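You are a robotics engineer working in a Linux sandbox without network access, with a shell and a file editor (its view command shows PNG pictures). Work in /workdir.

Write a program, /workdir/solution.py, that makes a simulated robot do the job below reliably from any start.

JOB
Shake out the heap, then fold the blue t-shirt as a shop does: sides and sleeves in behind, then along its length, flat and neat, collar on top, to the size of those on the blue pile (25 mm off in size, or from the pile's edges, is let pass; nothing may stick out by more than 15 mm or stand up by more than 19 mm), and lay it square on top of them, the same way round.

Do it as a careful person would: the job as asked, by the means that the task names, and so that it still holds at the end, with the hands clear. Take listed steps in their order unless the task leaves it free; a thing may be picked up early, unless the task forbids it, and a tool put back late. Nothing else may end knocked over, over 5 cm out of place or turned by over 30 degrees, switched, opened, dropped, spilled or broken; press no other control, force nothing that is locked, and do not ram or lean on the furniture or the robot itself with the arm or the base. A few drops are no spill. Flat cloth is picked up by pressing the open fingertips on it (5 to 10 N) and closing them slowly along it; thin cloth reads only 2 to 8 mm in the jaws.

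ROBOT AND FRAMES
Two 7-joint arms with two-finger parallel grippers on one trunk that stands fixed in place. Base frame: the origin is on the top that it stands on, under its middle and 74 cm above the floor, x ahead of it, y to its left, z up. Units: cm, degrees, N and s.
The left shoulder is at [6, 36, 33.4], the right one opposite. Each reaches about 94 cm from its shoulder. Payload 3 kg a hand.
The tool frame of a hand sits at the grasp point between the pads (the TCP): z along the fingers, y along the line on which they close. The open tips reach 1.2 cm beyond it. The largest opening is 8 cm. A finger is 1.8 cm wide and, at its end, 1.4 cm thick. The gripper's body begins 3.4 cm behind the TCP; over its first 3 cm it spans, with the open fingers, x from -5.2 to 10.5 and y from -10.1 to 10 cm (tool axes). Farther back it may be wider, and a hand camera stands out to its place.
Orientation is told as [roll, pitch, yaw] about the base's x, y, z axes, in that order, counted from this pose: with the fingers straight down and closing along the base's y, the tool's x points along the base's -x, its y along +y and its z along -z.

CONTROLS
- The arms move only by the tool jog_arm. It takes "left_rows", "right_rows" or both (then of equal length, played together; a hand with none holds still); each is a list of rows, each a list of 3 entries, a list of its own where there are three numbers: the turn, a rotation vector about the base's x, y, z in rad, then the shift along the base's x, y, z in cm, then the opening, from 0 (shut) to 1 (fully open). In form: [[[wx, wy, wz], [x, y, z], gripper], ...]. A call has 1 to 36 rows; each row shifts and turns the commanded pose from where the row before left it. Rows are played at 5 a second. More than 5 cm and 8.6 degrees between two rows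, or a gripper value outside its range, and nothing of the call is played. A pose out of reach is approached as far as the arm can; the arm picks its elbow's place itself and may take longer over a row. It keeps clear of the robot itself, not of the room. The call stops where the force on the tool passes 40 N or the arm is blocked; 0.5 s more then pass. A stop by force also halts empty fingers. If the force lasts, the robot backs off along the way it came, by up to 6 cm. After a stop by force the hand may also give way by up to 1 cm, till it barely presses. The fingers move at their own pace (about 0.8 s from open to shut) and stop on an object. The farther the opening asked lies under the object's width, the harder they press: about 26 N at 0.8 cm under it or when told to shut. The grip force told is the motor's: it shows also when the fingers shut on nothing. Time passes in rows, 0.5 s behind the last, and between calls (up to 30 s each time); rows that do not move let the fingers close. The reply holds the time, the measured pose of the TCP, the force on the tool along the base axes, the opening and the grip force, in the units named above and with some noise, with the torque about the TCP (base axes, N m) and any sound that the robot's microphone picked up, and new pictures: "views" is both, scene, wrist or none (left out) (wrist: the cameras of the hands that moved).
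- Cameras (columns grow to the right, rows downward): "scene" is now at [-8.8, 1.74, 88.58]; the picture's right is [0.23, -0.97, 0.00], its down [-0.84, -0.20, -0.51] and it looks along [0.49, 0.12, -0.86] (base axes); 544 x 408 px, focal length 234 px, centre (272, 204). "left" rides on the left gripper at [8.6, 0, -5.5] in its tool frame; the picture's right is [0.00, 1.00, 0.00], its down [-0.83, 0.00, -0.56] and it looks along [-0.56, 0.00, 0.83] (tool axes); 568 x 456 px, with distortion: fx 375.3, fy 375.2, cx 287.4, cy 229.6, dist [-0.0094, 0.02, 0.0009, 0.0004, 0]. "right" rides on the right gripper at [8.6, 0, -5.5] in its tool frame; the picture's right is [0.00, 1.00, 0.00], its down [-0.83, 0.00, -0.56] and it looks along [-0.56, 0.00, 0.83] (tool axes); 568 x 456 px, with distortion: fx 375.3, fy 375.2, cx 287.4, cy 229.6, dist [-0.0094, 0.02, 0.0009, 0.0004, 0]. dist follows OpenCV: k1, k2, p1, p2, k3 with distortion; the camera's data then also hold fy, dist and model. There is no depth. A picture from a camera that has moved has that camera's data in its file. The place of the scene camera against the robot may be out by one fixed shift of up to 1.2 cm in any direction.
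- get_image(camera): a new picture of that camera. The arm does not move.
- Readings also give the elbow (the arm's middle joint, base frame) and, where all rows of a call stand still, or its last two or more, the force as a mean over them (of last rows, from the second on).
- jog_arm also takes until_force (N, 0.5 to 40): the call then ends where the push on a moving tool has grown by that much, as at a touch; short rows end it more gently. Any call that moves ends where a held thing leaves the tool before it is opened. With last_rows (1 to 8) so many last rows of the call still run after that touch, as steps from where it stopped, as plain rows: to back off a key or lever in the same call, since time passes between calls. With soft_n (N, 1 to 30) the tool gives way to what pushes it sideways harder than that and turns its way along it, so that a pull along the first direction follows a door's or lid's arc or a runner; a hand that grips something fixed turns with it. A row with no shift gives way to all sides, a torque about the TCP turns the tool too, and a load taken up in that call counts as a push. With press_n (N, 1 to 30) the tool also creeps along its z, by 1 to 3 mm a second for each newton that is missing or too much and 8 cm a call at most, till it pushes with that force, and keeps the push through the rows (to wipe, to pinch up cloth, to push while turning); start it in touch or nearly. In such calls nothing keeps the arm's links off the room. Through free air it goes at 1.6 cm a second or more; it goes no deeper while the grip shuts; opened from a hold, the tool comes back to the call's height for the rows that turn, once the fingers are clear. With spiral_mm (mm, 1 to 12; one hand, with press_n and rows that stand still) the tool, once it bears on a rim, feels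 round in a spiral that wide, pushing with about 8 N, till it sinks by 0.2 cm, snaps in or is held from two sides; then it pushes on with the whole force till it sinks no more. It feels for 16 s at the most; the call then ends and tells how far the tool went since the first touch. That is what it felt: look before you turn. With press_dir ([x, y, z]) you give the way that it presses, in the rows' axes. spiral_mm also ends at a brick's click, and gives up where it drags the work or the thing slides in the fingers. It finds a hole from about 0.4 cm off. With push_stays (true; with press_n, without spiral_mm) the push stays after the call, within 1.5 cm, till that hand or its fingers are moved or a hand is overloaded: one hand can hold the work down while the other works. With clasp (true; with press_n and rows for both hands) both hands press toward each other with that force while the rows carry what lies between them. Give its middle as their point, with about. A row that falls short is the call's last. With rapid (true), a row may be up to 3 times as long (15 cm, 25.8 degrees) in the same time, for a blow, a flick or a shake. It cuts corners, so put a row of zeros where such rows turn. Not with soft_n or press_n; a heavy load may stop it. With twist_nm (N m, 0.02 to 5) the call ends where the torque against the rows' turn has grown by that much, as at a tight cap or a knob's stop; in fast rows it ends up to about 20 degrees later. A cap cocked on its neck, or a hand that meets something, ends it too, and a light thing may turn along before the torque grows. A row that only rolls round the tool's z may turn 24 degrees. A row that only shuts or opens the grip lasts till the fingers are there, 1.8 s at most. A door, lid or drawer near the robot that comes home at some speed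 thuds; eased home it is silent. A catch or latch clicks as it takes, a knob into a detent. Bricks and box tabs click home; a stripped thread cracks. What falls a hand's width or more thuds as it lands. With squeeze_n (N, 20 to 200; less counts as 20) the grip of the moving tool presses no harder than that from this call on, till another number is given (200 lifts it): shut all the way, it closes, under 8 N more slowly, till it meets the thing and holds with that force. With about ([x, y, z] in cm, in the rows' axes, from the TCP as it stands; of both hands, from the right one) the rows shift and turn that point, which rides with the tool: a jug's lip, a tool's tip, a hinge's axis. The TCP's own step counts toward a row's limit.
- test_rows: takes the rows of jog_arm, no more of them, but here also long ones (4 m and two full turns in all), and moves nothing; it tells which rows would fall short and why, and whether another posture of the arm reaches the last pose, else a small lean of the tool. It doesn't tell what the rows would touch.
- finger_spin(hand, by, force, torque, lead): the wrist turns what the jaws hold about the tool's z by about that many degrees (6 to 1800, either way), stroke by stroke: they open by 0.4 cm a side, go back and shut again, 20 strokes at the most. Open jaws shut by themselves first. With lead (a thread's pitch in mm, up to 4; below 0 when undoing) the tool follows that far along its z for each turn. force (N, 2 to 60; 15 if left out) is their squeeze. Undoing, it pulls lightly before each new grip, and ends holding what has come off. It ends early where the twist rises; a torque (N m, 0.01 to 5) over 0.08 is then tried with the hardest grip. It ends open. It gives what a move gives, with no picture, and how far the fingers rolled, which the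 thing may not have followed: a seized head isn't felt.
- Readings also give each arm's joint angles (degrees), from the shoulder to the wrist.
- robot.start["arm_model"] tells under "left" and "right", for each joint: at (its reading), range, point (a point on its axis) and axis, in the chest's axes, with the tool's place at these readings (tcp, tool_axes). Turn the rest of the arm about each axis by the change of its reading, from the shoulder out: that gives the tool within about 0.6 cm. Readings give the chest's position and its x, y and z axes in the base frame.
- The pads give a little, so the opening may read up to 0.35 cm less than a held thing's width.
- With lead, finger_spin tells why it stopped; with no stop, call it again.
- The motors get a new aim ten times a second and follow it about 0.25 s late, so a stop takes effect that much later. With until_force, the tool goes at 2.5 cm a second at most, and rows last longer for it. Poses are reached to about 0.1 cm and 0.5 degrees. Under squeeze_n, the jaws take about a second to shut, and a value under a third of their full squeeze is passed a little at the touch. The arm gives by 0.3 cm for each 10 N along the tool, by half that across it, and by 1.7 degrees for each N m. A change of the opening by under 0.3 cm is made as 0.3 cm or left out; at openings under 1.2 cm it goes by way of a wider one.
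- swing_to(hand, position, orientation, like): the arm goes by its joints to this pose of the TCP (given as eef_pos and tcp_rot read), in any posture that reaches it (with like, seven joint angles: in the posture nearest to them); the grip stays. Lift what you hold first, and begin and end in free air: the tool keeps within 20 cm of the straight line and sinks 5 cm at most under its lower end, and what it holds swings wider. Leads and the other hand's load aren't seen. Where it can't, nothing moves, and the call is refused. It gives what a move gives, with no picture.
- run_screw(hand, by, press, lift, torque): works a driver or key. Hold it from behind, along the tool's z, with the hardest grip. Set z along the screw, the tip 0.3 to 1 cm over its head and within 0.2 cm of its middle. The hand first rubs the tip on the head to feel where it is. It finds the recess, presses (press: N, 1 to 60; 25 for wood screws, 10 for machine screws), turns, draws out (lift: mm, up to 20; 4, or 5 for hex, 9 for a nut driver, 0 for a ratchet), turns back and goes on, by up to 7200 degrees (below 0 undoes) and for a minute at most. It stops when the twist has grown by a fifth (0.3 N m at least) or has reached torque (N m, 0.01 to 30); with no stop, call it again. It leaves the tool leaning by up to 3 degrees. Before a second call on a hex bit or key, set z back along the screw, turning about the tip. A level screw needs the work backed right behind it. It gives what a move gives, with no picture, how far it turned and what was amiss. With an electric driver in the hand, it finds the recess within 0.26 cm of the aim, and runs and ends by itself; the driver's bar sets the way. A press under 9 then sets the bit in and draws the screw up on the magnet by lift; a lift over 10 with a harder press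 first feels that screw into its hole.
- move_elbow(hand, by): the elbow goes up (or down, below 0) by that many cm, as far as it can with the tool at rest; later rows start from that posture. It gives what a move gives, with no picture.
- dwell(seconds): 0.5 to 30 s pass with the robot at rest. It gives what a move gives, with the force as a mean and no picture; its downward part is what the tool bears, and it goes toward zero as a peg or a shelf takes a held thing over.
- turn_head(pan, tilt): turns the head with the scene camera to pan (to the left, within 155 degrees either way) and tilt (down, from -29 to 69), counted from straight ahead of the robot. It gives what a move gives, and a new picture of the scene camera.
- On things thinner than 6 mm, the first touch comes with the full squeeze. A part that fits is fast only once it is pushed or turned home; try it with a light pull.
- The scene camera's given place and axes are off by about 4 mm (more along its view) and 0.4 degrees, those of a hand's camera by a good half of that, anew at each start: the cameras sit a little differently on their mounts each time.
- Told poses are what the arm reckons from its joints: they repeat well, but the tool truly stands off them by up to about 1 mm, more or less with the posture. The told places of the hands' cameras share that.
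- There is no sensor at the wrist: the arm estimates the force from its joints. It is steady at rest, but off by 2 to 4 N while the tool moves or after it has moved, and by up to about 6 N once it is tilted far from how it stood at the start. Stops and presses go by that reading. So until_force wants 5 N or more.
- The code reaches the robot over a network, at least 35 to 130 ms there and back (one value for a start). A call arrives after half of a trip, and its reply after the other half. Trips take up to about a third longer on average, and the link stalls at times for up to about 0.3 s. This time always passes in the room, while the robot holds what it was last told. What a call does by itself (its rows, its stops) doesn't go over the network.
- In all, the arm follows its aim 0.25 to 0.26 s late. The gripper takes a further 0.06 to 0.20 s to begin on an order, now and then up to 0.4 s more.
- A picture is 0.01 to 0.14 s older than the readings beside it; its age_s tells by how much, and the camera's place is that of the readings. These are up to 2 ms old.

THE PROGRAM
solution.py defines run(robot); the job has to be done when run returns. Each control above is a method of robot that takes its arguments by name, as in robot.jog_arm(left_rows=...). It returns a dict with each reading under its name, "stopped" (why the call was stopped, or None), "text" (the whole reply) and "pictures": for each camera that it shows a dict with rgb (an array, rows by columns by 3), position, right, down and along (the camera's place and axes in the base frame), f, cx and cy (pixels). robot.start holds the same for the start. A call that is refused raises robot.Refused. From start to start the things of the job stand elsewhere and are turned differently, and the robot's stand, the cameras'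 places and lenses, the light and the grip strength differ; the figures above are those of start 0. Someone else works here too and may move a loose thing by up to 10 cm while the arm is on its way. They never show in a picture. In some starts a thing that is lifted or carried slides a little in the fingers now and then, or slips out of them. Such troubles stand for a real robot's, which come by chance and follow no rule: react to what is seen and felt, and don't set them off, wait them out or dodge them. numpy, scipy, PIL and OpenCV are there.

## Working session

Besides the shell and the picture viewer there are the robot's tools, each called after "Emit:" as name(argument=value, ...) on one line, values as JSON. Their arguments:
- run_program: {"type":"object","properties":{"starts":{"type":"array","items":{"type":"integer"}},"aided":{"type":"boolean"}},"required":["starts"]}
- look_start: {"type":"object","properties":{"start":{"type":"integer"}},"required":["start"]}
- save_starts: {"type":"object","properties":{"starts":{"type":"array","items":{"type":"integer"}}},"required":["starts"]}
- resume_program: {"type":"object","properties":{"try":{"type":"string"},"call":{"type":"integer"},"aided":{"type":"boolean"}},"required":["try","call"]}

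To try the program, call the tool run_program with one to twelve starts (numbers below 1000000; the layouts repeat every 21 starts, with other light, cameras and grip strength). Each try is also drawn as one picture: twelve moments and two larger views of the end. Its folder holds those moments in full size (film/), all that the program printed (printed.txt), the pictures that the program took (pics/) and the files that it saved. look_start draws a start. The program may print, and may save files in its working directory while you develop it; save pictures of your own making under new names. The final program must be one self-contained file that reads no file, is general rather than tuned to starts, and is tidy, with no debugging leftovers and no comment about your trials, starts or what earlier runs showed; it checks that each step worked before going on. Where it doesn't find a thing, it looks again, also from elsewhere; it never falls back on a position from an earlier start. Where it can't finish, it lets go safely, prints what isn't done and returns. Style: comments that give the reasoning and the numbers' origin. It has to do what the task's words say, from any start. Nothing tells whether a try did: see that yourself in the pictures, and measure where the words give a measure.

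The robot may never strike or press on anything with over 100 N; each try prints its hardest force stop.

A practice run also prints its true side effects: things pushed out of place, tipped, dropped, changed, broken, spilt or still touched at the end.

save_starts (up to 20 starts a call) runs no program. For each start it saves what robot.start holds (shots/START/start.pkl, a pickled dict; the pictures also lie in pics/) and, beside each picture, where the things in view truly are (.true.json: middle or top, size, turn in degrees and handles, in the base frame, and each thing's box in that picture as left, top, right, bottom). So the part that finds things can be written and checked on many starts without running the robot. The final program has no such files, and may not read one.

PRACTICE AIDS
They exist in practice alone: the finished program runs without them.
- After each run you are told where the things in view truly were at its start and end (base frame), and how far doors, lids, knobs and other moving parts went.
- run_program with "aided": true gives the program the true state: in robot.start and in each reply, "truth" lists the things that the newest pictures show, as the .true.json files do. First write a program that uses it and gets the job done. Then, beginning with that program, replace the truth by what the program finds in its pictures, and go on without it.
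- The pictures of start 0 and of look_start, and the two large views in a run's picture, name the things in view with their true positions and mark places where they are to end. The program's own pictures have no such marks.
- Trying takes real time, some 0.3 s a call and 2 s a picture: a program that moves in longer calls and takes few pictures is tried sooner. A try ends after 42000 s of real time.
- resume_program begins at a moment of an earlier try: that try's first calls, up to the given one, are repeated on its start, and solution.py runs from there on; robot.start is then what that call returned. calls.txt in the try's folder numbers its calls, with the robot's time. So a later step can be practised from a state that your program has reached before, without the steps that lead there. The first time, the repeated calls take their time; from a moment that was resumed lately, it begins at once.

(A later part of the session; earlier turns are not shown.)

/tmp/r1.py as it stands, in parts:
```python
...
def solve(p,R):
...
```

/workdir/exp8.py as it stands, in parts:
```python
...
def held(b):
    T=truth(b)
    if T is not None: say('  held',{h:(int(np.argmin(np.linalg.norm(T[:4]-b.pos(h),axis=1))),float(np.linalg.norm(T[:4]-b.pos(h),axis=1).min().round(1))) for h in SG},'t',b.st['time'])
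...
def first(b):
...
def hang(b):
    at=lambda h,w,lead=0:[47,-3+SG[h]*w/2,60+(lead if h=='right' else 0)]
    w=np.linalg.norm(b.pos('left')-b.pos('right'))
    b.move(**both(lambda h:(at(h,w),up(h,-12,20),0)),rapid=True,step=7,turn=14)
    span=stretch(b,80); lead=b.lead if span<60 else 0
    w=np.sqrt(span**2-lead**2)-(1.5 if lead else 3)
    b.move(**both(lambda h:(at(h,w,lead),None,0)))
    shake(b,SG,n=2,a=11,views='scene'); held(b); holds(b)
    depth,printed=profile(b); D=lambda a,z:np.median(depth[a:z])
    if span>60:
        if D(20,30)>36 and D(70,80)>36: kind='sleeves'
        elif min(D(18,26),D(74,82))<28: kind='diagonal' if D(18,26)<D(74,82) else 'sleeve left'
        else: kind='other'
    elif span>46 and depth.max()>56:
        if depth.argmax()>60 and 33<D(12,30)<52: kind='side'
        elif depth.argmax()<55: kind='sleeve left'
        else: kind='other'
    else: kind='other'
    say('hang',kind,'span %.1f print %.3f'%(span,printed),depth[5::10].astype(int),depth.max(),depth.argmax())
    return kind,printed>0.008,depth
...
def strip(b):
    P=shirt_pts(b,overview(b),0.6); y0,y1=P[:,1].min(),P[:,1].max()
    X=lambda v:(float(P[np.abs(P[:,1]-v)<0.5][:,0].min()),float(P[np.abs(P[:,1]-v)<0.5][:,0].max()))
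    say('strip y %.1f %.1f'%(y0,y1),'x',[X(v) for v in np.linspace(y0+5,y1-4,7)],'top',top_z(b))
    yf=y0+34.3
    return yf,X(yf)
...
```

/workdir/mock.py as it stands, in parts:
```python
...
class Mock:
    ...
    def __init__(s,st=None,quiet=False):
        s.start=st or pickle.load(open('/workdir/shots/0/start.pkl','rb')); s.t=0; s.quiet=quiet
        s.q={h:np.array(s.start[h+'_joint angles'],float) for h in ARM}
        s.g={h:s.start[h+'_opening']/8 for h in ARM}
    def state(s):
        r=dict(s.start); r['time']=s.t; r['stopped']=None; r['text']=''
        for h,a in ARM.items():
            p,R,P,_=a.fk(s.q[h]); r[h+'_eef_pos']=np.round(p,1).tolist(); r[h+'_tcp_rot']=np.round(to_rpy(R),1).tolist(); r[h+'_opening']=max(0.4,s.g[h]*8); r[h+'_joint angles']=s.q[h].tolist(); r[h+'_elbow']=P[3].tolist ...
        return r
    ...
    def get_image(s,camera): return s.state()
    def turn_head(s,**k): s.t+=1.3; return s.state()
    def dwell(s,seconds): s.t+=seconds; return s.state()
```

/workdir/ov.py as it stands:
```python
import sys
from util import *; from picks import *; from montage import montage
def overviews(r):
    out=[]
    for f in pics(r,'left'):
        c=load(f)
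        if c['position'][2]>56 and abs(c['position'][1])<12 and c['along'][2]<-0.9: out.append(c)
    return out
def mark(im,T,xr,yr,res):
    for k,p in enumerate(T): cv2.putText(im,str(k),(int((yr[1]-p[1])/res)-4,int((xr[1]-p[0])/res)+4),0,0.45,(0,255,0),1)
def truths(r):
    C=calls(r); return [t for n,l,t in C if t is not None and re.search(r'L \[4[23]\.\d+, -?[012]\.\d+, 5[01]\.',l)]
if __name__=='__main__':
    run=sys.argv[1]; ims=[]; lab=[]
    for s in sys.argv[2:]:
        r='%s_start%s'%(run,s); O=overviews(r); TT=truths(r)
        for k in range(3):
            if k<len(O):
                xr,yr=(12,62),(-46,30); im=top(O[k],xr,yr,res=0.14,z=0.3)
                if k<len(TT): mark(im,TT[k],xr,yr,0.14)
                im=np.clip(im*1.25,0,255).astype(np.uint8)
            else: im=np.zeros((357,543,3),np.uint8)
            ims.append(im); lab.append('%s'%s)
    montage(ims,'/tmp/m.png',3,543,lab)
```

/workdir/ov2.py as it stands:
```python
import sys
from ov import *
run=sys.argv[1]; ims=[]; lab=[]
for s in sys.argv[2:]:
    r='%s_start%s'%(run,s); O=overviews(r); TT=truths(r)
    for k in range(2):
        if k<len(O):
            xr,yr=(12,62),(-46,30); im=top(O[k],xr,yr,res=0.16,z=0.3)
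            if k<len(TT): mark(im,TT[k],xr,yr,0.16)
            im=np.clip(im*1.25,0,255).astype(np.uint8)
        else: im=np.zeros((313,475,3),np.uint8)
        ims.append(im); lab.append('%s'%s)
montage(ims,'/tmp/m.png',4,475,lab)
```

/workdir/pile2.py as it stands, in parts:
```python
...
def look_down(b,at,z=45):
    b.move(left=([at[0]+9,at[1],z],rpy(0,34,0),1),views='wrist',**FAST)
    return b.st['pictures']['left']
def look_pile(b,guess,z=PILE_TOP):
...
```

View /workdir/runs/016_start3/film.png

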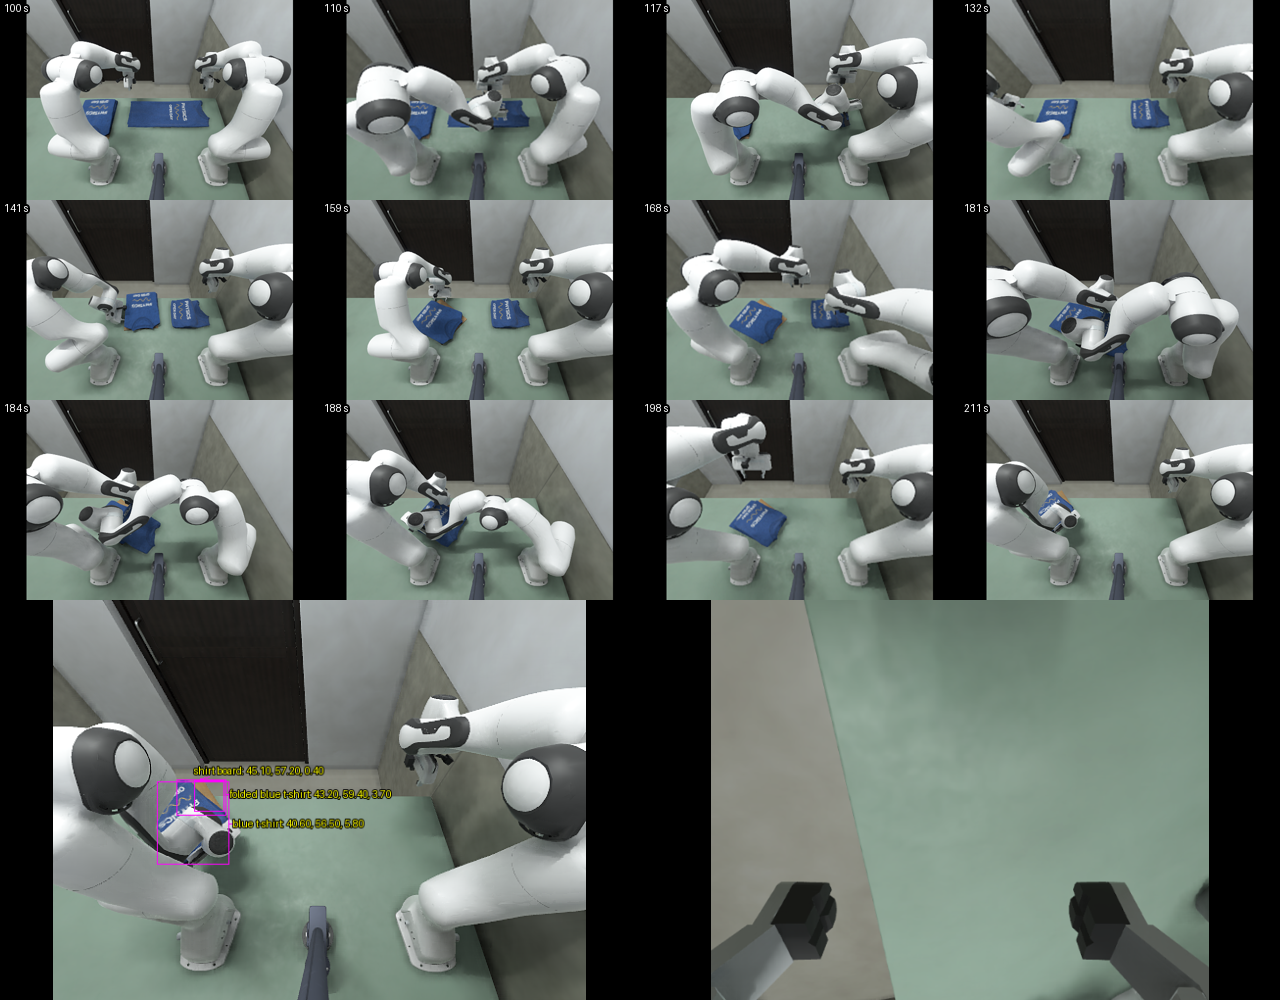

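```bash
cd /workdir && ./lg 016_start3 230 | head -120; cat runs/016_start3/printed.txt | tail -30
```

```text
1 jog_arm t=106.1 real=1 L [29.52,6.26,24.06] [0,-5,0] 6.77 F [-0.7,-1.6,-1.6] R [50.88,-21.76,24.03] [0,-20,180] 6.81 F [0.3,0.5,-0.5] 
2 jog_arm t=107.4 real=1 L [29.65,-7.71,15.96] [0,-5,0] 6.77 F [-0.6,-0.5,-1.1] R [50.85,-7.75,15.97] [0,-20,-180] 6.81 F [0.3,1.7,-0.3] 
   posture left 1 -> 1.30 of 1 wound [ 14  10  47 139 -23  33  80] [ 61   7   1 140  -9  31  70]
3 swing_to t=109.5 real=1 L [29.6,-7.74,15.95] [0,-6,0] 6.77 F [-0.3,-0.5,-3.9] R [50.86,-7.76,15.98] [0,-20,-180] 6.81 F [0.3,1.8,-0.3] 
4 jog_arm t=111.1 real=1 L [29.68,-7.72,8.47] [0,-5,0] 6.77 F [-0.4,-1.4,0.5] R [50.92,-7.55,8.61] [0,-20,-180] 6.81 F [-0.2,1.8,0.1] 
5 jog_arm t=112.4 real=6 L [29.62,-7.76,1.69] [0,-5,0] 6.77 F [-3.7,0.7,3.2] R [51.0,-7.69,1.95] [0,-20,-180] 6.81 F [-0.3,2.0,7.5] 
6 jog_arm t=115.0 real=29 L [29.6,-7.78,1.69] [0,-6,0] 0.63 F [0.6,-0.7,4.8] R [51.03,-7.67,1.93] [0,-20,-180] 0.67 F [-0.1,1.5,7.8] 
   truth [[41.9,22.1,0.2],[38.7,21.9,0.2],[48.7,-25.3,0.1],[31.5,-26.9,1.0]] [44.1,-35.7,0.2] 0.44 3.7
pinch 0.63 0.67
7 jog_arm t=117.2 real=28 L [29.11,-29.63,23.77] [-29,-4,1] 0.63 F [0.4,1.8,-3.3] R [51.26,-29.84,23.65] [0,-20,180] 0.63 F [-0.3,1.1,-0.2] 
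   truth [[40.1,-17.7,0.2],[37.5,-18.3,0.2],[46.2,-27.4,2.1],[30.4,-32.0,3.0]] [44.1,-36.5,0.2] 0.16 25.0
8 jog_arm t=119.4 real=27 L [29.06,-12.18,2.87] [-16,-5,0] 0.63 F [0.3,-3.1,-0.3] R [51.4,-12.12,2.93] [16,-20,177] 0.63 F [-1.7,-0.8,1.5] 
   truth [[40.0,-15.3,0.2],[37.3,-15.9,0.2],[46.1,-26.4,0.1],[30.6,-30.2,0.6]] [44.3,-36.8,0.3] 0.21 6.0
9 jog_arm t=121.5 real=21 L [29.15,-11.16,14.81] [-15,-5,1] 4.03 F [-0.7,0.7,-4.1] R [51.36,-11.15,14.86] [16,-20,177] 4.03 F [-0.4,-1.4,0.4] 
10 jog_arm t=123.3 real=1 L [29.08,1.87,22.87] [-16,-5,0] 7.99 F [1.0,-0.4,-1.8] R [51.46,-26.11,22.99] [16,-20,177] 7.99 F [-0.8,1.2,0.3] 
11 jog_arm t=125.1 real=1 L [47.87,30.04,40.02] [-6,8,-31] 7.99 F [-2.3,-0.2,-0.9] R [50.02,-35.99,23.94] [10,0,90] 7.99 F [0.0,1.3,1.7] 
12 jog_arm t=126.8 real=2 L [49.08,-12.11,45.08] [-14,21,-6] 7.99 F [-0.1,-1.2,-2.0] R [50.0,-36.02,23.96] [10,0,90] 7.99 F [-0.4,0.5,-0.5] 
outline y -41.2 -10.0 x [(29.0,51.5),(27.25,53.25),(26.5,53.0),(27.0,52.75),(27.25,52.75)] top [6.1]
   truth [[40.0,-15.3,0.2],[37.3,-15.9,0.2],[46.1,-26.4,0.1],[30.5,-30.3,0.5]] [44.3,-36.9,0.3] 0.22 6.1
push face -90 ahead 38.3 aside 5.7 turn 3.3 spot -2.2
13 jog_arm t=129.6 real=2 L [32.28,70.27,16.94] [-2,38,89] 7.99 F [0.0,-0.9,-3.6] R [50.02,-36.0,23.92] [10,0,90] 7.99 F [-1.2,0.4,1.4] 
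   posture left 22 -> 22.30 of 22 wound [-10  22 -53 125  34  82   7] [-61  14   1 126  20  75  18]
14 swing_to t=132.0 real=1 L [32.34,70.33,17.0] [-2,39,89] 7.99 F [-0.3,0.0,-3.7] R [50.01,-35.98,23.91] [10,0,90] 7.99 F [-1.0,0.6,1.2] 
15 jog_arm t=133.9 real=1 L [32.37,70.12,1.64] [-2,38,89] 7.99 F [-0.6,-0.9,-2.8] R [50.01,-35.98,23.92] [10,0,90] 7.99 F [-1.0,0.5,1.2] 
16 jog_arm t=140.9 real=10 L [39.28,29.68,1.77] [-1,37,93] 7.99 F [-1.4,3.1,-2.8] R [50.01,-35.99,23.92] [10,0,90] 7.99 F [-0.8,0.2,1.2] 
17 jog_arm t=142.6 real=1 L [42.98,32.55,17.02] [-2,38,92] 7.99 F [-1.6,-0.7,-4.2] R [50.01,-35.99,23.91] [10,0,90] 7.99 F [-0.5,0.7,0.9] 
18 jog_arm t=145.4 real=2 L [51.96,14.0,44.9] [0,34,0] 7.99 F [0.2,-1.4,-2.3] R [50.01,-35.99,23.91] [10,0,90] 7.99 F [-0.1,0.6,1.6] 
pile Rect(42.8 14.7 a=6.2 35.3x27.6) misfit 0.25
     [('folde',[42.9,14.8,3.7],97.0),('folde',[42.6,13.7,1.7],94.0)]
push face 90 ahead 11.5 aside -4.0 turn 79.8 spot -11.3
   posture left 7 -> 7.30 of 7 wound [-27  21  58  83   1 115  34] [ 18  13   3  83  12 116  23]
19 swing_to t=147.8 real=1 L [51.94,14.02,44.9] [0,34,0] 7.99 F [-0.6,-0.9,-2.8] R [50.01,-36.0,23.91] [10,0,90] 7.99 F [-0.4,0.6,1.6] 
20 jog_arm t=149.8 real=1 L [55.95,-2.31,17.05] [-2,38,-87] 7.99 F [-2.4,-2.2,-0.3] R [50.01,-36.01,23.92] [10,0,90] 7.99 F [-0.3,0.7,1.1] 
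21 jog_arm t=151.7 real=1 L [55.88,-2.47,1.64] [-1,38,-86] 7.99 F [-1.3,-2.5,0.0] R [50.01,-35.99,23.91] [10,0,90] 7.99 F [-0.3,0.9,1.0] 
22 jog_arm t=158.8 real=9 L [53.9,35.64,1.68] [-2,38,-7] 7.99 F [0.4,-2.7,-1.4] R [50.01,-35.99,23.91] [10,0,90] 7.99 F [-0.3,1.0,1.0] 
23 jog_arm t=161.2 real=1 L [56.94,35.39,16.9] [-1,38,-6] 7.99 F [-0.8,-1.2,-0.8] R [50.01,-35.99,23.91] [10,0,90] 7.99 F [-0.4,0.8,1.3] 
24 jog_arm t=162.7 real=1 L [46.21,25.43,45.06] [0,34,0] 7.99 F [-0.2,-0.1,-1.4] R [50.0,-35.98,23.9] [10,0,90] 7.99 F [-0.4,0.9,0.9] 
pile Rect(32.4 32.5 a=64.3 35.3x27.6) misfit 0.17
     [('folde',[32.7,32.7,3.7],155.0)]
   posture right 11 -> 12.27 of 12  [  1  -6  -1 138   0  58 -90] [-11  -6  11 138   1  58 -91]
25 swing_to t=164.1 real=1 L [46.25,25.43,45.04] [0,34,0] 7.99 F [0.1,-0.4,-1.5] R [50.01,-36.0,23.91] [10,0,90] 7.99 F [-0.1,-0.3,0.8] 
26 jog_arm t=168.0 real=2 L [51.07,1.86,24.11] [0,-12,180] 5.22 F [-0.9,-1.1,-3.1] R [28.88,-26.16,24.02] [10,-17,179] 5.22 F [-0.6,1.4,1.5] 
27 jog_arm t=169.1 real=1 L [51.13,-12.23,15.98] [0,-12,-180] 5.22 F [-2.0,0.8,-1.8] R [28.82,-12.25,15.98] [7,-2,-180] 5.22 F [1.6,0.3,1.7] 
28 jog_arm t=170.7 real=1 L [51.15,-12.26,8.76] [0,-12,180] 5.22 F [-1.7,-0.1,-1.8] R [28.85,-12.23,8.71] [3,-10,180] 5.22 F [0.3,1.8,1.3] 
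29 jog_arm t=171.9 real=9 L [51.26,-12.38,2.24] [1,-12,180] 5.18 F [-2.3,2.1,6.7] R [28.94,-12.08,2.25] [1,-7,180] 5.22 F [-1.1,-1.5,15.9] 
30 jog_arm t=177.6 real=89 L [51.37,-12.33,2.23] [1,-12,180] 0.89 F [-0.9,0.6,8.1] R [29.04,-12.07,2.2] [0,-7,180] 0.85 F [-2.5,0.9,14.5] 
   truth [[40.2,-13.9,0.2],[37.5,-14.4,0.2],[46.5,-26.2,0.1],[30.6,-28.6,0.5]] [43.8,-36.6,0.2] 0.21 5.5
pinch 0.89 0.85
31 jog_arm t=181.0 real=48 L [34.07,9.48,16.54] [0,-12,155] 0.78 F [-1.4,-0.6,-2.4] R [13.11,19.44,16.58] [0,4,154] 0.78 F [2.5,-1.3,2.2] 
   truth [[27.5,14.5,0.2],[24.8,15.2,0.2],[26.9,2.4,0.6],[11.1,8.0,0.7]] [19.5,-5.2,0.2] 0.18 18.4
32 jog_arm t=184.2 real=44 L [39.46,20.12,17.0] [0,-12,154] 0.78 F [-3.3,-2.5,-0.8] R [18.46,30.3,16.88] [0,5,154] 0.78 F [1.0,-1.6,1.9] 
   truth [[27.6,14.6,0.2],[24.8,15.2,0.2],[29.9,9.6,2.9],[14.7,16.2,3.4]] [22.2,3.1,0.2] 0.2 18.9
33 jog_arm t=185.1 real=12 L [39.84,21.0,16.97] [0,-12,154] 0.78 F [-2.5,-2.4,-1.3] R [18.59,30.44,16.99] [0,5,154] 0.78 F [0.2,-0.5,1.5] 
   truth [[27.6,14.6,0.2],[24.8,15.2,0.2],[30.2,10.0,2.9],[14.9,16.3,3.5]] [22.8,3.4,0.2] 0.2 18.9
   posture right 7 -> 7.07 of 9  [ 52  39  34  94 -31  58 -56] [ 52  39  34  94 -31  58 -56]
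34 jog_arm t=186.4 real=17 L [40.18,21.65,16.7] [-1,-12,154] 0.78 F [-3.7,-1.1,-1.0] R [19.6,32.67,15.94] [-6,5,154] 0.78 F [1.8,-1.8,1.3] 
35 jog_arm t=187.6 real=20 L [46.09,34.13,10.84] [-15,-12,156] 0.74 F [-4.5,-2.9,-2.5] R [25.55,45.17,10.25] [-31,0,152] 0.78 F [3.6,0.1,3.3] 
   truth [[24.8,14.5,5.0],[22.8,17.4,6.0],[33.8,20.8,5.7],[19.2,29.0,6.0]] [25.5,14.4,5.6] 0.23 12.5
36 jog_arm t=190.4 real=24 L [46.56,35.06,22.85] [-15,-12,156] 4.03 F [-0.9,-1.4,0.1] R [26.0,46.08,22.26] [-31,0,153] 3.96 F [3.4,0.7,1.0] 
   posture right 2 -> 2.30 of 2 wound [ 53  56  37  68 -56  41 -48] [ 65  51  17  70 -34  34 -56]
   refused it found no way there; nothing moved
37 jog_arm t=191.9 real=1 L [46.06,48.08,30.81] [-15,-12,156] 7.99 F [-0.4,-0.5,-0.9] R [25.53,31.19,30.2] [-31,0,152] 7.96 F [1.8,0.8,0.7] 
   posture right 12 -> 12.25 of 12 wound [ 28  25  50 109 -49  30 -45] [ 62  17  12 112 -23  23 -61]
38 swing_to t=193.9 real=1 L [46.05,48.09,30.81] [-15,-12,156] 7.99 F [-0.4,-0.4,-0.8] R [25.56,31.18,30.26] [-31,0,152] 7.96 F [0.9,1.2,1.0] 
39 jog_arm t=196.9 real=2 L [47.97,29.92,40.06] [-5,9,-30] 7.99 F [-1.3,-0.4,-0.6] R [49.98,-36.01,23.89] [10,0,90] 7.96 F [-1.1,0.2,2.4] 
40 jog_arm t=198.1 real=1 L [41.43,25.51,42.97] [0,34,0] 7.99 F [1.9,-0.5,-1.9] R [49.98,-36.04,23.9] [10,0,90] 7.96 F [-0.1,0.5,1.3] 
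41 jog_arm t=199.2 real=2 L [41.32,39.52,43.03] [-1,34,-1] 7.99 F [-0.6,-3.1,-3.1] R [49.99,-35.99,23.88] [10,0,90] 7.96 F [-0.6,0.1,1.7] 
   truth [[24.8,14.5,5.0],[22.8,17.4,6.0],[33.8,20.7,5.7],[19.2,29.0,6.0]] [25.4,14.5,5.6] 0.25 8.3
outline y 10.2 53.2 x [(25.5,38.0),(13.75,42.75),(18.25,47.5),(22.75,51.0),(26.75,35.25)] top [8.3]
     [('folde',[32.7,32.7,3.7],155.0),('folde',[33.8,32.5,1.7],153.0),('shirt',[35.3,31.5,0.4],141.0)]
push face 0 ahead 28.5 aside 6.2 turn -12.0 spot -2.8
42 jog_arm t=201.8 real=1 L [25.46,11.66,17.0] [-1,38,-118] 7.99 F [0.0,-0.5,-0.9] R [49.98,-36.04,23.89] [10,0,90] 7.96 F [0.4,0.0,2.6] 
   posture left 18 -> 18.17 of 24  [ 34 -10  32 156 -27  61 -34] [ 34 -10  32 156 -27  61 -34]
43 jog_arm t=203.7 real=8 L [25.63,11.73,1.74] [-1,38,-118] 7.99 F [-2.0,-1.9,0.0] R [49.99,-36.04,23.88] [10,0,90] 7.96 F [-0.1,-0.5,2.1] 
44 jog_arm t=209.6 real=86 L [32.59,43.07,1.7] [-2,38,-130] 7.99 F [-2.4,-4.8,3.0] R [49.99,-36.04,23.89] [10,0,90] 7.96 F [-0.1,-0.5,2.1] 
   posture left 1 -> 1.19 of 7  [   4   15   -9  166 -135   37    2] [   4   15   -9  166 -135   37    2]
45 jog_arm t=210.4 real=13 L [31.58,41.99,1.97] [-2,38,-130] 7.99 F [-1.7,-3.0,0.8] R [49.99,-36.04,23.88] [10,0,90] 7.96 F [-0.1,-0.5,2.1] 
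   posture left 0 -> 0.30 of 6  [   6   13   -8  168 -132   38    1] [   6   13   -8  168 -132   38    1]
46 jog_arm t=211.3 real=13 L [31.24,41.3,5.54] [-2,38,-130] 7.99 F [-2.1,-2.6,-0.6] R [50.0,-36.06,23.89] [10,0,90] 7.96 F [-0.8,1.2,0.1] 
   posture left 0 -> 0.30 of 5  [   6    2   -9  173 -126   35   -8] [   6    2   -9  173 -126   35   -8]
FAILED no room for the arm
pinch 0.63 0.67
outline y -41.2 -10.0 x [(29.0, 51.5), (27.25, 53.25), (26.5, 53.0), (27.0, 52.75), (27.25, 52.75)] top [6.1]
push face -90 ahead 38.3 aside 5.7 turn 3.3 spot -2.2
pile Rect(42.8 14.7 a=6.2 35.3x27.6) misfit 0.25
     [('folde', [42.9, 14.8, 3.7], 97.0), ('folde', [42.6, 13.7, 1.7], 94.0)]
push face 90 ahead 11.5 aside -4.0 turn 79.8 spot -11.3
pile Rect(32.4 32.5 a=64.3 35.3x27.6) misfit 0.17
     [('folde', [32.7, 32.7, 3.7], 155.0)]
pinch 0.89 0.85
outline y 10.2 53.2 x [(25.5, 38.0), (13.75, 42.75), (18.25, 47.5), (22.75, 51.0), (26.75, 35.25)] top [8.3]
     [('folde', [32.7, 32.7, 3.7], 155.0), ('folde', [33.8, 32.5, 1.7], 153.0), ('shirt', [35.3, 31.5, 0.4], 141.0)]
push face 0 ahead 28.5 aside 6.2 turn -12.0 spot -2.8
FAILED no room for the arm
```

```bash
cd /workdir && python3 ov2.py 014 3 11 0 8 4 5
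```

```text
(no output)
```

View /tmp/m.png

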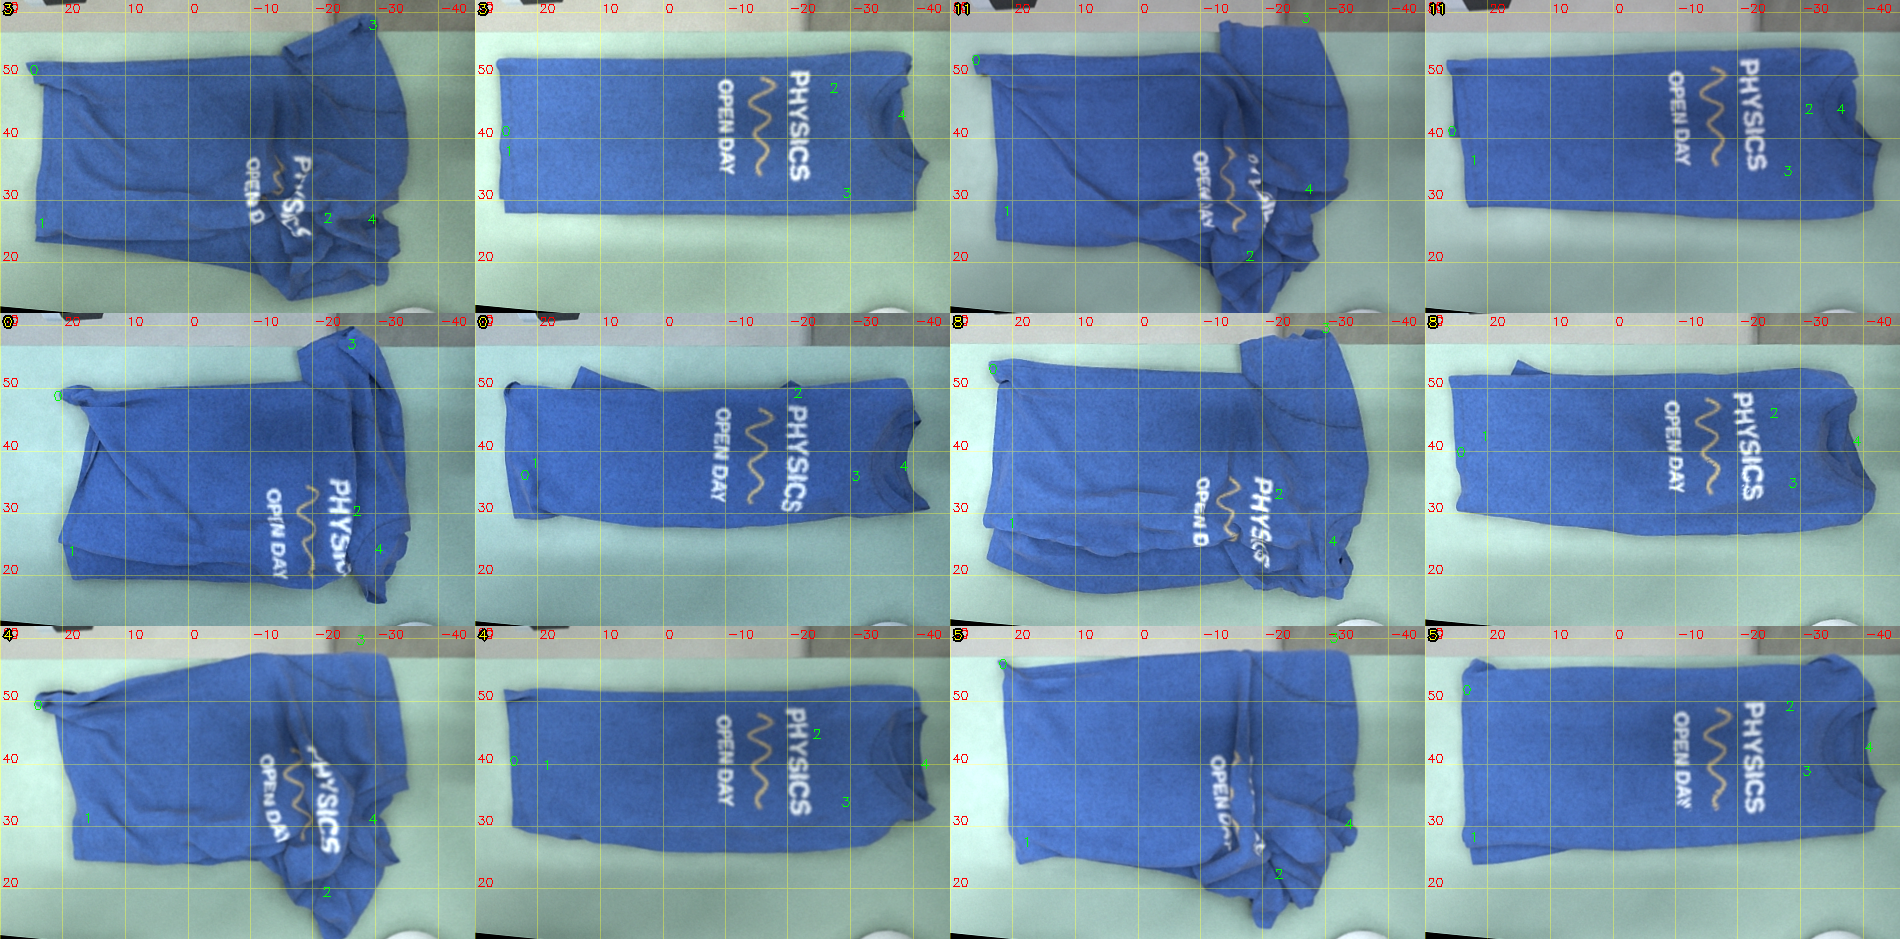

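```bash
mkdir -p /workdir/src && cd /workdir/src && cat > a_robot.py <<'EOF'
"""Shake out a t-shirt, fold it as a shop does and lay it on the pile.

1. Shake out: the hands pass the shirt from corner to corner, shaking it each time, till they
   hold it by one side (sleeve in the right hand, hem in the left) with the print toward the robot.
2. Sides in: it is laid face up, lifted by the line on which that side folds, and laid again in
   an S, which puts both sides and sleeves behind. That leaves a strip across the table.
3. Along its length: the strip is lifted by its middle and the hem half drawn under the collar half.
4. Onto the pile: a folded shirt keeps its shape only while two hands draw it over a surface, and
   the right hand cannot do that where the pile stands. So the pile is slid on its board to the
   shirt, the shirt is drawn up onto it, and the pile is slid back to its place.
Each step is checked in a picture; a poor result is shaken out and folded again.

Units are cm, degrees and N, in the base frame.
"""
import cv2
import numpy as np
from scipy import ndimage as ndi
from scipy.spatial.transform import Rotation

HANDS = ('left', 'right')
SIDE = {'left': 1, 'right': -1}
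OTHER = {'left': 'right', 'right': 'left'}
FAST = dict(rapid=True, step=9, turn=16)  # for empty hands: about 60 % of the longest rapid row


class Failed(Exception):
    """A step did not leave what the next one needs."""


class Empty(Failed):
    """A hand that should hold cloth holds none."""


def both(f):
    return {h: f(h) for h in HANDS}


# ---------------------------------------------------------------- geometry

DOWN = np.diag([-1., 1., -1.])  # the tool's axes at roll, pitch and yaw 0


def unit(angle):
    return np.array([np.cos(np.radians(angle)), np.sin(np.radians(angle))])


def heading(d):
    return np.degrees(np.arctan2(d[1], d[0]))


def nearest_angle(angle, wanted, period):
    return (angle - wanted + period / 2) % period - period / 2 + wanted


def rotation(vector):
    return cv2.Rodrigues(np.asarray(vector, float))[0]


def rotation_vector(R):
    return cv2.Rodrigues(R)[0].ravel()


def tool(yaw, lean_x=0, lean_y=0):
    """Tool axes: fingers down and turned by yaw, then leant so that they point toward +x and +y."""
    return rotation(np.radians([lean_y, -lean_x, 0])) @ rotation([0, 0, np.radians(yaw)]) @ DOWN


def tool_angles(R):
    """The arguments of tool() that give R."""
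    lean = unit(heading(R[:, 2])) * np.degrees(np.arccos(np.clip(-R[2, 2], -1, 1)))
    return np.r_[-heading((tool(0, *lean).T @ R)[:, 0]), lean]


def across(hand, lean_x=0, lean_in=0):
    """Fingers that close along x, across an edge stretched between the hands; camera outward."""
    return tool(-SIDE[hand] * 90, lean_x, -SIDE[hand] * lean_in)


class Rect:
    """A rectangle on the table. u runs from its collar end to its other end, v to the left of u."""

    def __init__(self, centre, angle, length=0.0, width=0.0):
        self.centre, self.angle = np.array(centre, float), angle
        self.length, self.width = length, width
        self.u, self.v = unit(angle), unit(angle + 90)

    @staticmethod
    def around(points, angle):
        """The smallest one round the points, with u within 45 degrees of that angle."""
        axes = Rect((0, 0), nearest_angle(cv2.minAreaRect(points.astype(np.float32))[2], angle, 90))
        q = axes.local(points)
        return Rect(axes.at(*(q.min(0) + q.max(0)) / 2), axes.angle, *np.ptp(q, axis=0))

    def at(self, along, aside):
        return self.centre + self.u * along + self.v * aside

    def local(self, points):
        return (points - self.centre) @ np.c_[self.u, self.v]

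    def outside(self, points):
        """How far each point lies beyond the edges (below 0: inside)."""
        return (np.abs(self.local(points)) - [self.length / 2, self.width / 2]).max(-1)

    def moved(self, centre, angle):
        return Rect(centre, angle, self.length, self.width)


# ---------------------------------------------------------------- the arms

class Arm:
    """An arm's kinematics. The robot does not keep its elbows off the walls, so each path is
    followed on this model before it is played."""

    UPPER, FORE = 32.7, 39.3  # shoulder to elbow and elbow to wrist, as arm_model has them
    HAND, OFFSET = 21.0, 8.8  # the wrist lies this far behind the TCP and beside the tool's axis

    def __init__(self, start, hand):
        model, chest = start['arm_model'][hand], np.array(start['chest position'])
        self.side = SIDE[hand]
        self.at, self.range = np.array(model['at']), np.array(model['range'])
        self.points = np.array(model['point']) + chest
        self.axes = np.array(model['axis']) / np.linalg.norm(model['axis'], axis=1)[:, None]
        self.tcp, self.tool = np.array(model['tcp']) + chest, np.array(model['tool_axes']).T
        self.shoulder = self.points[1]

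    def forward(self, q):
        """TCP, tool axes, and the joints' points and axes at these joint angles."""
        R, t, points, axes = np.eye(3), np.zeros(3), np.empty((7, 3)), np.empty((7, 3))
        for i, angle in enumerate(np.radians(q - self.at)):
            points[i], axes[i] = R @ self.points[i] + t, R @ self.axes[i]
            turn = rotation(axes[i] * angle)
            R, t = turn @ R, turn @ (t - points[i]) + points[i]
        return R @ self.tcp + t, R @ self.tool, points, axes

    def step(self, q, p, R, swivel=0.0):
        """A damped least-squares step toward a pose, swinging the elbow by swivel on the way.
        Gives the new angles, and the joints' points and the pose's error before the step."""
        tcp, axes_now, points, axes = self.forward(q)
        error = np.r_[(p - tcp) / 100, 0.3 * rotation_vector(R @ axes_now.T)]  # 1 rad counts as 0.3 m
        r = (tcp - points) / 100
        speed = axes[:, [1, 2, 0]] * r[:, [2, 0, 1]] - axes[:, [2, 0, 1]] * r[:, [1, 2, 0]]
        J = np.vstack([speed.T, 0.3 * axes.T])
        d = J.T @ np.linalg.solve(J @ J.T + (1e-4 + error @ error / 2) * np.eye(6), error)
        if swivel:
            free = np.linalg.svd(J)[2][-1]
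            elbow = np.cross(axes[:3], points[3] - points[:3]).T @ free[:3]
            sense = np.sign(elbow @ np.cross(points[4] - points[0], points[3] - points[0]))
            d += free * np.radians(swivel) * sense
        d *= min(1, 0.3 / (np.abs(d).max() + 1e-9))
        return np.clip(q + np.degrees(d), *self.range.T), points, 100 * np.linalg.norm(error)

    @staticmethod
    def swivel(points):
        """The elbow's angle from the top of its circle round the line from shoulder to wrist."""
        line = (points[4] - points[0]) / np.linalg.norm(points[4] - points[0])
        level, elbow = np.cross([0, 0, 1], line), points[3] - points[0]
        return np.degrees(np.arctan2(elbow @ level, elbow @ np.cross(line, level)))

    def room(self, q, points, walls_only=False):
        """What is left, in cm, before the elbow or wrist meets the wall behind, the wall on the
        right or the head's post (the links' thickness is allowed for); also, scaled to match,
        before a joint's limit or a low elbow."""
        elbow = points[3]
        walls = min(elbow[0] + 11, elbow[1] + 40, points[4:, 1].min() + 46, np.hypot(*elbow[:2]) - 18)
        if walls_only:
            return walls
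        joints = np.minimum(q - self.range[:, 0], self.range[:, 1] - q).min()
        return min(walls, (joints - 2) / 2, (60 - abs(self.swivel(points))) / 5)

    def follow(self, q, poses, walls_only=False):
        """How many of the poses the arm passes with room to spare, and the least room on the way."""
        least = 99
        needed = min(-2 if walls_only else 0, self.room(q, self.forward(q)[2], walls_only) - 0.3)
        for n, (p, R, _) in enumerate(poses):
            for _ in range(4):
                q, points, error = self.step(q, p, R)
            room = self.room(q, points, walls_only)
            if room < needed or (error > 1.5 and not walls_only):
                return n, least
            least = min(least, room)
        return len(poses), least

    def rise(self, reach):
        """The upper arm's angle over the level (rad), elbow up, with the wrist at shoulder + reach."""
        d = np.linalg.norm(reach, axis=-1)
        cosine = (self.UPPER ** 2 + d * d - self.FORE ** 2) / (2 * self.UPPER * d)
        return np.arcsin(reach[..., 2] / d) + np.arccos(np.clip(cosine, -1, 1))

    def postures(self, q):
        """Other joint angles for the same pose: elbow up, then swung ever farther to each side."""
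        p, R, points, _ = self.forward(q)
        reach = points[4] - points[0]
        upright = q
        for roll in (0, 60, -60):
            # The elbow sits 14.6 degrees off the upper arm's axis.
            k = [-self.side * heading(reach), 90 - 14.6 - np.degrees(self.rise(reach)), 0, q[3], 0, 60, q[6] + roll]
            k = np.clip(k, *self.range.T)
            for _ in range(25):
                k, _, error = self.step(k, p, R)
            if error < 0.05:
                upright = k
                break
        for steps in (0, 2, -2, 4, -4, 6, -6):
            k = upright
            for swivel in [8 * np.sign(steps)] * abs(steps) + [0] * 3:
                k = self.step(k, p, R, swivel)[0]
            yield k

    def eased(self, p, R, axis=None):
        """R, leant (about axis, or toward the shoulder) by the least that keeps the wrist 27 to
        67 cm from the shoulder, where the arm is neither folded up nor stretched out, and the
        elbow off the walls."""
        level = np.r_[unit(heading(p - self.shoulder) - 90), 0]
        axis = level if axis is None else axis
        leans, z = np.radians(np.arange(-70, 71, 2.0))[:, None], R[:, 2]
        z = z * np.cos(leans) + np.cross(axis, z) * np.sin(leans) + axis * (axis @ z) * (1 - np.cos(leans))
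        beside = np.cross(level, z)
        beside /= np.linalg.norm(beside, axis=1)[:, None]
        reach = p - self.HAND * z - self.OFFSET * beside - self.shoulder
        d = np.linalg.norm(reach, axis=1)
        outward = reach[:, :2] / np.linalg.norm(reach[:, :2], axis=1)[:, None]
        elbow = self.shoulder[:2] + self.UPPER * np.cos(self.rise(reach))[:, None] * outward
        lack = np.maximum.reduce([d - 67, 27 - d, -8 - elbow[:, 0], -41 - elbow[:, 1], 0 * d])
        return rotation(axis * leans[np.argmin(lack + 0.5 * np.abs(leans[:, 0])), 0]) @ R

    def wound(self, p, yaw):
        """That yaw, give or take full turns, as the last joint's range allows it at p. The range's
        middle is 45 degrees off the line from the shoulder."""
        return nearest_angle(yaw, heading(p - self.shoulder) - 45 * self.side, 360)


class Bot:
    """The robot, moved along waypoints (position, tool axes, opening; None keeps what is),
    and what it knows of the job."""

    def __init__(self, robot):
        self.robot, self.state = robot, robot.start
        self.arm = both(lambda h: Arm(robot.start, h))
        self.grip = both(lambda h: 1.0)
        self.pile = None  # where the pile is
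        self.home = None  # where it belongs, while it is away from there
        self.flaws = None  # on the last attempt: what is amiss, in place of starting over

    def call(self, name, **arguments):
        try:
            self.state = getattr(self.robot, name)(**arguments)
        except self.robot.Refused as why:
            raise Failed(f'{name} was refused: {why}')
        return self.state

    def pos(self, hand):
        return np.array(self.state[hand + '_eef_pos'], float)

    def rot(self, hand):
        return Rotation.from_euler('xyz', self.state[hand + '_tcp_rot'], degrees=True).as_matrix() @ DOWN

    def joints(self, hand):
        return np.array(self.state[hand + '_joint angles'], float)

    def holds(self, hand):
        """Cloth reads 2 mm or more in the jaws, nothing reads about 0."""
        return self.grip[hand] == 0 and self.state[hand + '_opening'] > 0.12

    def check_hold(self, hands=HANDS):
        for h in hands:
            if not self.holds(h):
                raise Empty(f'the {h} hand has no cloth')

    def require(self, ok, flaw):
        if not ok and self.flaws is None:
            raise Failed(flaw)
        if not ok:
            self.flaws.append(flaw)

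    def path(self, ways, step=4.8, turn=8.4, ease=True):
        """The waypoints cut into rows' poses, equally many for each hand. With ease, the tool
        may lean where the arm needs it."""
        poses = {h: [] for h in ways}
        now = {h: (self.pos(h), self.rot(h), self.grip[h]) for h in ways}
        for waypoints in zip(*ways.values()):
            goal, angles, swing, rows = {}, {}, {}, 1
            for h, waypoint in zip(ways, waypoints):
                arm = self.arm[h]
                p, R, grip = (old if new is None else new for new, old in zip(waypoint, now[h]))
                p = np.array(p, float)
                R = arm.eased(p, R) if ease and waypoint[1] is not None else R
                goal[h], angles[h] = (p, R, grip), tool_angles(now[h][1])
                swing[h] = tool_angles(R) - angles[h]
                swing[h][0] = nearest_angle(swing[h][0], 0, 360)
                if abs(swing[h][0]) > 90:  # a big turn goes the way round that the wrist can
                    swing[h][0] = arm.wound(p, angles[h][0] + swing[h][0]) - arm.wound(now[h][0], angles[h][0])
                rows = max(rows, np.linalg.norm(p - now[h][0]) / step, 1.04 * np.linalg.norm(swing[h]) / turn)
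            for t in np.linspace(0, 1, int(np.ceil(rows)) + 1)[1:]:
                for h in ways:
                    p, R = now[h][0] + (goal[h][0] - now[h][0]) * t, tool(*(angles[h] + swing[h] * t))
                    poses[h].append((p, self.arm[h].eased(p, R) if ease and t < 1 else R, goal[h][2]))
            now = goal
        return poses

    def posture(self, hand, poses, spare=0):
        """Give the arm the posture in which it gets farthest along the poses, and tell how many
        of them to play next. The posture is changed only well above the table."""
        arm, q = self.arm[hand], self.joints(hand)
        n, room = arm.follow(q, poses)
        high, empty = self.pos(hand)[2] > 12, self.grip[hand] > 0
        twisted = empty and (abs(q[2]) > 45 or abs(arm.swivel(arm.forward(q)[2])) > 30)
        if high and (n < len(poses) or twisted or (spare and room < spare)):
            best, score = q, n + min(room, 3) / 10 - 0.5 * twisted
            for k in arm.postures(q):
                strays = np.linalg.norm(arm.forward((q + k) / 2)[0] - self.pos(hand))
                if arm.room(k, arm.forward(k)[2]) < 0 or (strays > 4 and not empty):
                    continue
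                passed, room = arm.follow(k, poses)
                if passed + min(room, 3) / 10 > score + 0.05 and (passed == len(poses) or n < 4):
                    best, score = k, passed + min(room, 3) / 10
                if score >= len(poses) + 0.25:
                    break
            if best is not q and self.swing(hand, self.state, best):
                n = arm.follow(self.joints(hand), poses)[0]
        if n < len(poses) and (n < 4 or not high):  # the robot copes with its own limits
            n = arm.follow(self.joints(hand), poses, walls_only=True)[0]
        return n if n == len(poses) else max(n - 1, min(n, 1))

    def swing(self, hand, readings, joints):
        try:
            self.call('swing_to', hand=hand, position=list(readings[hand + '_eef_pos']),
                      orientation=list(readings[hand + '_tcp_rot']), like=[float(a) for a in joints])
        except Failed:
            return False
        return True

    def prepare(self, ease=True, **ways):
        """Choose the postures now for a path on which they cannot be changed."""
        for hand, poses in self.path(ways, ease=ease).items():
            self.posture(hand, poses, spare=1.0)

    def move(self, left=None, right=None, step=4.8, turn=8.4, ease=True, views='none', touch=False, **options):
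        """Go along the waypoints, by at most step and turn a row. Tells whether the move was
        stopped, which is a failure unless a touch was expected."""
        ways = {h: w if isinstance(w, list) else [w] for h, w in zip(HANDS, (left, right)) if w is not None}
        poses = self.path(ways, step, turn, ease)
        goal = {h: poses[h][-1][0] for h in ways}
        longest = np.array([0.149, 4.99]) * (3 if options.get('rapid') else 1)  # a row's limits
        while True:
            n = min(36, *(self.posture(h, poses[h]) for h in ways))
            if n == 0:
                raise Failed('there is no room for the arm')
            rows = {h + '_rows': [] for h in ways}
            for h in ways:
                p, R = self.pos(h), self.rot(h)
                for to_p, to_R, self.grip[h] in poses[h][:n]:
                    w, d = (v * min(1, most / (np.linalg.norm(v) + 1e-9))
                            for v, most in zip((rotation_vector(to_R @ R.T), to_p - p), longest))
                    rows[h + '_rows'].append([w.tolist(), d.tolist(), float(self.grip[h])])
                    p, R = p + d, rotation(w) @ R
                poses[h] = poses[h][n:]
            done = not any(poses.values())
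            stopped = self.call('jog_arm', views=views if done or touch else 'none', **rows, **options)['stopped']
            if stopped and touch:
                return True
            if stopped:
                self.check_hold([h for h in ways if self.grip[h] == 0])
                raise Failed(stopped)
            if done:
                break
        if any(np.linalg.norm(self.pos(h) - goal[h]) > 3 for h in ways):
            raise Failed('a hand did not get where it was sent')
        return False

    def jog(self, hands, shifts, **options):
        """The same plain rows for each of these hands, with the fingers shut."""
        self.grip.update({h: 0.0 for h in hands})
        rows = [[[0, 0, 0], [0, 0, z], 0] for z in shifts]
        return self.call('jog_arm', **{h + '_rows': rows for h in hands}, **options)


EOF
cat > b_see.py <<'EOF'
# ---------------------------------------------------------------- seeing

CELL = 0.25  # of the map into which pictures are laid; about two pixels of a hand's camera
MAP = np.stack(np.meshgrid(np.arange(70, -10, -CELL), np.arange(100, -55, -CELL), indexing='ij'), -1)
PILE_TOP = 4.7  # a board of 0.8 and two folded shirts of about 2
STACK_TOP = 6.5  # where the outline is widest once the third shirt lies on them
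ASIDE = ([50, -38, 26], across('right', -10), 1)  # the right hand, out of the left camera's view


def seen_at(picture, mask, points):
    """The picture's mask at the places where these points show in it."""
    d = points - np.asarray(picture['position'])
    depth = np.maximum(d @ picture['along'], 1e-3)
    x, y = d @ picture['right'] / depth, d @ picture['down'] / depth
    if 'dist' in picture:
        k1, k2, p1, p2, k3 = picture['dist']
        r2 = np.minimum(x * x + y * y, 2.0)
        gain = 1 + k1 * r2 + k2 * r2 ** 2 + k3 * r2 ** 3
        x, y = (x * gain + 2 * p1 * x * y + p2 * (r2 + 2 * x * x),
                y * gain + p1 * (r2 + 2 * y * y) + 2 * p2 * x * y)
    column = picture['cx'] + picture['f'] * x
    row = picture['cy'] + picture.get('fy', picture['f']) * y
    return cv2.remap(*(a.astype(np.float32) for a in (mask, column, row)), cv2.INTER_LINEAR) > 0.5


def cloth_and_ink(picture, points):
    """Which points show blue cloth, and which of them show its print. Blueness is a ratio of
    colours, which shade does not change, taken against the picture's least blue parts, which
    takes out the camera's colour cast; the cloth lies about 0.6 above them."""
    log = np.log(cv2.GaussianBlur(picture['rgb'].astype(np.float32), (0, 0), 0.8) + 8)
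    blueness = log[..., 2] - (log[..., 0] + log[..., 1]) / 2
    blue = blueness > np.median(blueness[blueness < np.percentile(blueness, 5) + 0.35]) + 0.3
    cloth = seen_at(picture, ndi.binary_fill_holes(ndi.binary_closing(blue, iterations=2) | blue), points)
    return cloth, ndi.binary_erosion(cloth, iterations=4) & ~seen_at(picture, blue, points)


def pieces(mask, least):
    """The mask's connected parts of more than so many cells, largest first."""
    labels, count = ndi.label(mask)
    sizes = np.bincount(labels.ravel(), minlength=count + 1)
    return [labels == k for k in 1 + np.argsort(-sizes[1:]) if sizes[k] > least]


class View:
    """A picture laid onto the level plane at height z, as seen from above."""

    def __init__(self, picture, z):
        self.camera, self.z = np.asarray(picture['position']), z
        self.cloth, self.ink = cloth_and_ink(picture, np.dstack([MAP, np.full(MAP.shape[:2], z)]))

    def things(self, pile=None):
        """The blue things of over 30 square cm, apart from what the pile covers."""
        cloth = self.cloth
        for z in (0, PILE_TOP) if pile else ():
            scale = (self.camera[2] - z) / (self.camera[2] - self.z)
            cloth = cloth & (pile.outside(self.camera[:2] + (MAP - self.camera[:2]) * scale) > 2)
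        return pieces(ndi.binary_opening(cloth, iterations=2), 30 / CELL ** 2)

    def shirt(self, pile):
        """The loose shirt's points, and those of each line of its print (the lines run along x)."""
        things = self.things(pile)
        if not things:
            raise Failed('the shirt is not in view')
        ink = self.ink & things[0]
        lines = [MAP[line & ink] for line in pieces(ndi.binary_dilation(ink, np.ones((7, 1))), 40)]
        return MAP[things[0]], [line for line in lines if len(line) > 15]


def look(bot, at, z, height=45):
    """Look straight down on a place with the left hand's camera, which is set 34 degrees off the
    fingers. They hide the far side, so the hand stands a little beyond the place."""
    bot.move(left=([at[0] + 9, at[1], height], tool(0, -34), 1), views='wrist', **FAST)
    return View(bot.state['pictures']['left'], z)


def survey(bot, z):
    """The shirt and its print, from high enough to see all 68 cm of it across the table."""
    bot.move(left=[([48, 20, 30], across('left', -10), 1), ([43, 0, 51], tool(-3, -28, -7), 1)],
             right=[([50, -33, 22], *ASIDE[1:]), ASIDE], views='wrist', **FAST)
    return View(bot.state['pictures']['left'], z).shirt(bot.pile)


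def corner(points, toward):
    """Where to pinch the corner that reaches farthest that way, and the way it points.
    2.2 cm in from the tip leaves room for the cloth to slide a little in the fingers."""
    tip = points[np.argmax(points @ toward)]
    way = heading(tip - points[np.linalg.norm(points - tip, axis=1) < 6.5].mean(0))
    return tip - 2.2 * unit(way), way


def extent(points, axis, value):
    """The least and the greatest other coordinate of the points that have this one."""
    line = points[np.abs(points[:, axis] - value) < 0.6, 1 - axis]
    if not len(line):
        raise Failed('the shirt does not lie as it should')
    return np.array([line.min(), line.max()])


def hanging_outline(bot):
    """From the scene picture, at each hundredth of the way from the left hand to the right: how
    far below the hands the cloth begins and ends. Also the share of it that shows print."""
    left, right = bot.pos('left'), bot.pos('right')
    drop = np.arange(0, 80, 0.5)[:, None]
    points = left + (right - left) * np.linspace(0, 1, 101)[None, :, None] - drop[..., None] * [0, 0, 1]
    cloth, ink = cloth_and_ink(bot.state['pictures']['scene'], points)
    parts = pieces(cloth & (points[..., 2] > -3), 100)
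    if not parts:
        raise Failed('nothing is seen hanging from the hands')
    cloth = parts[0]
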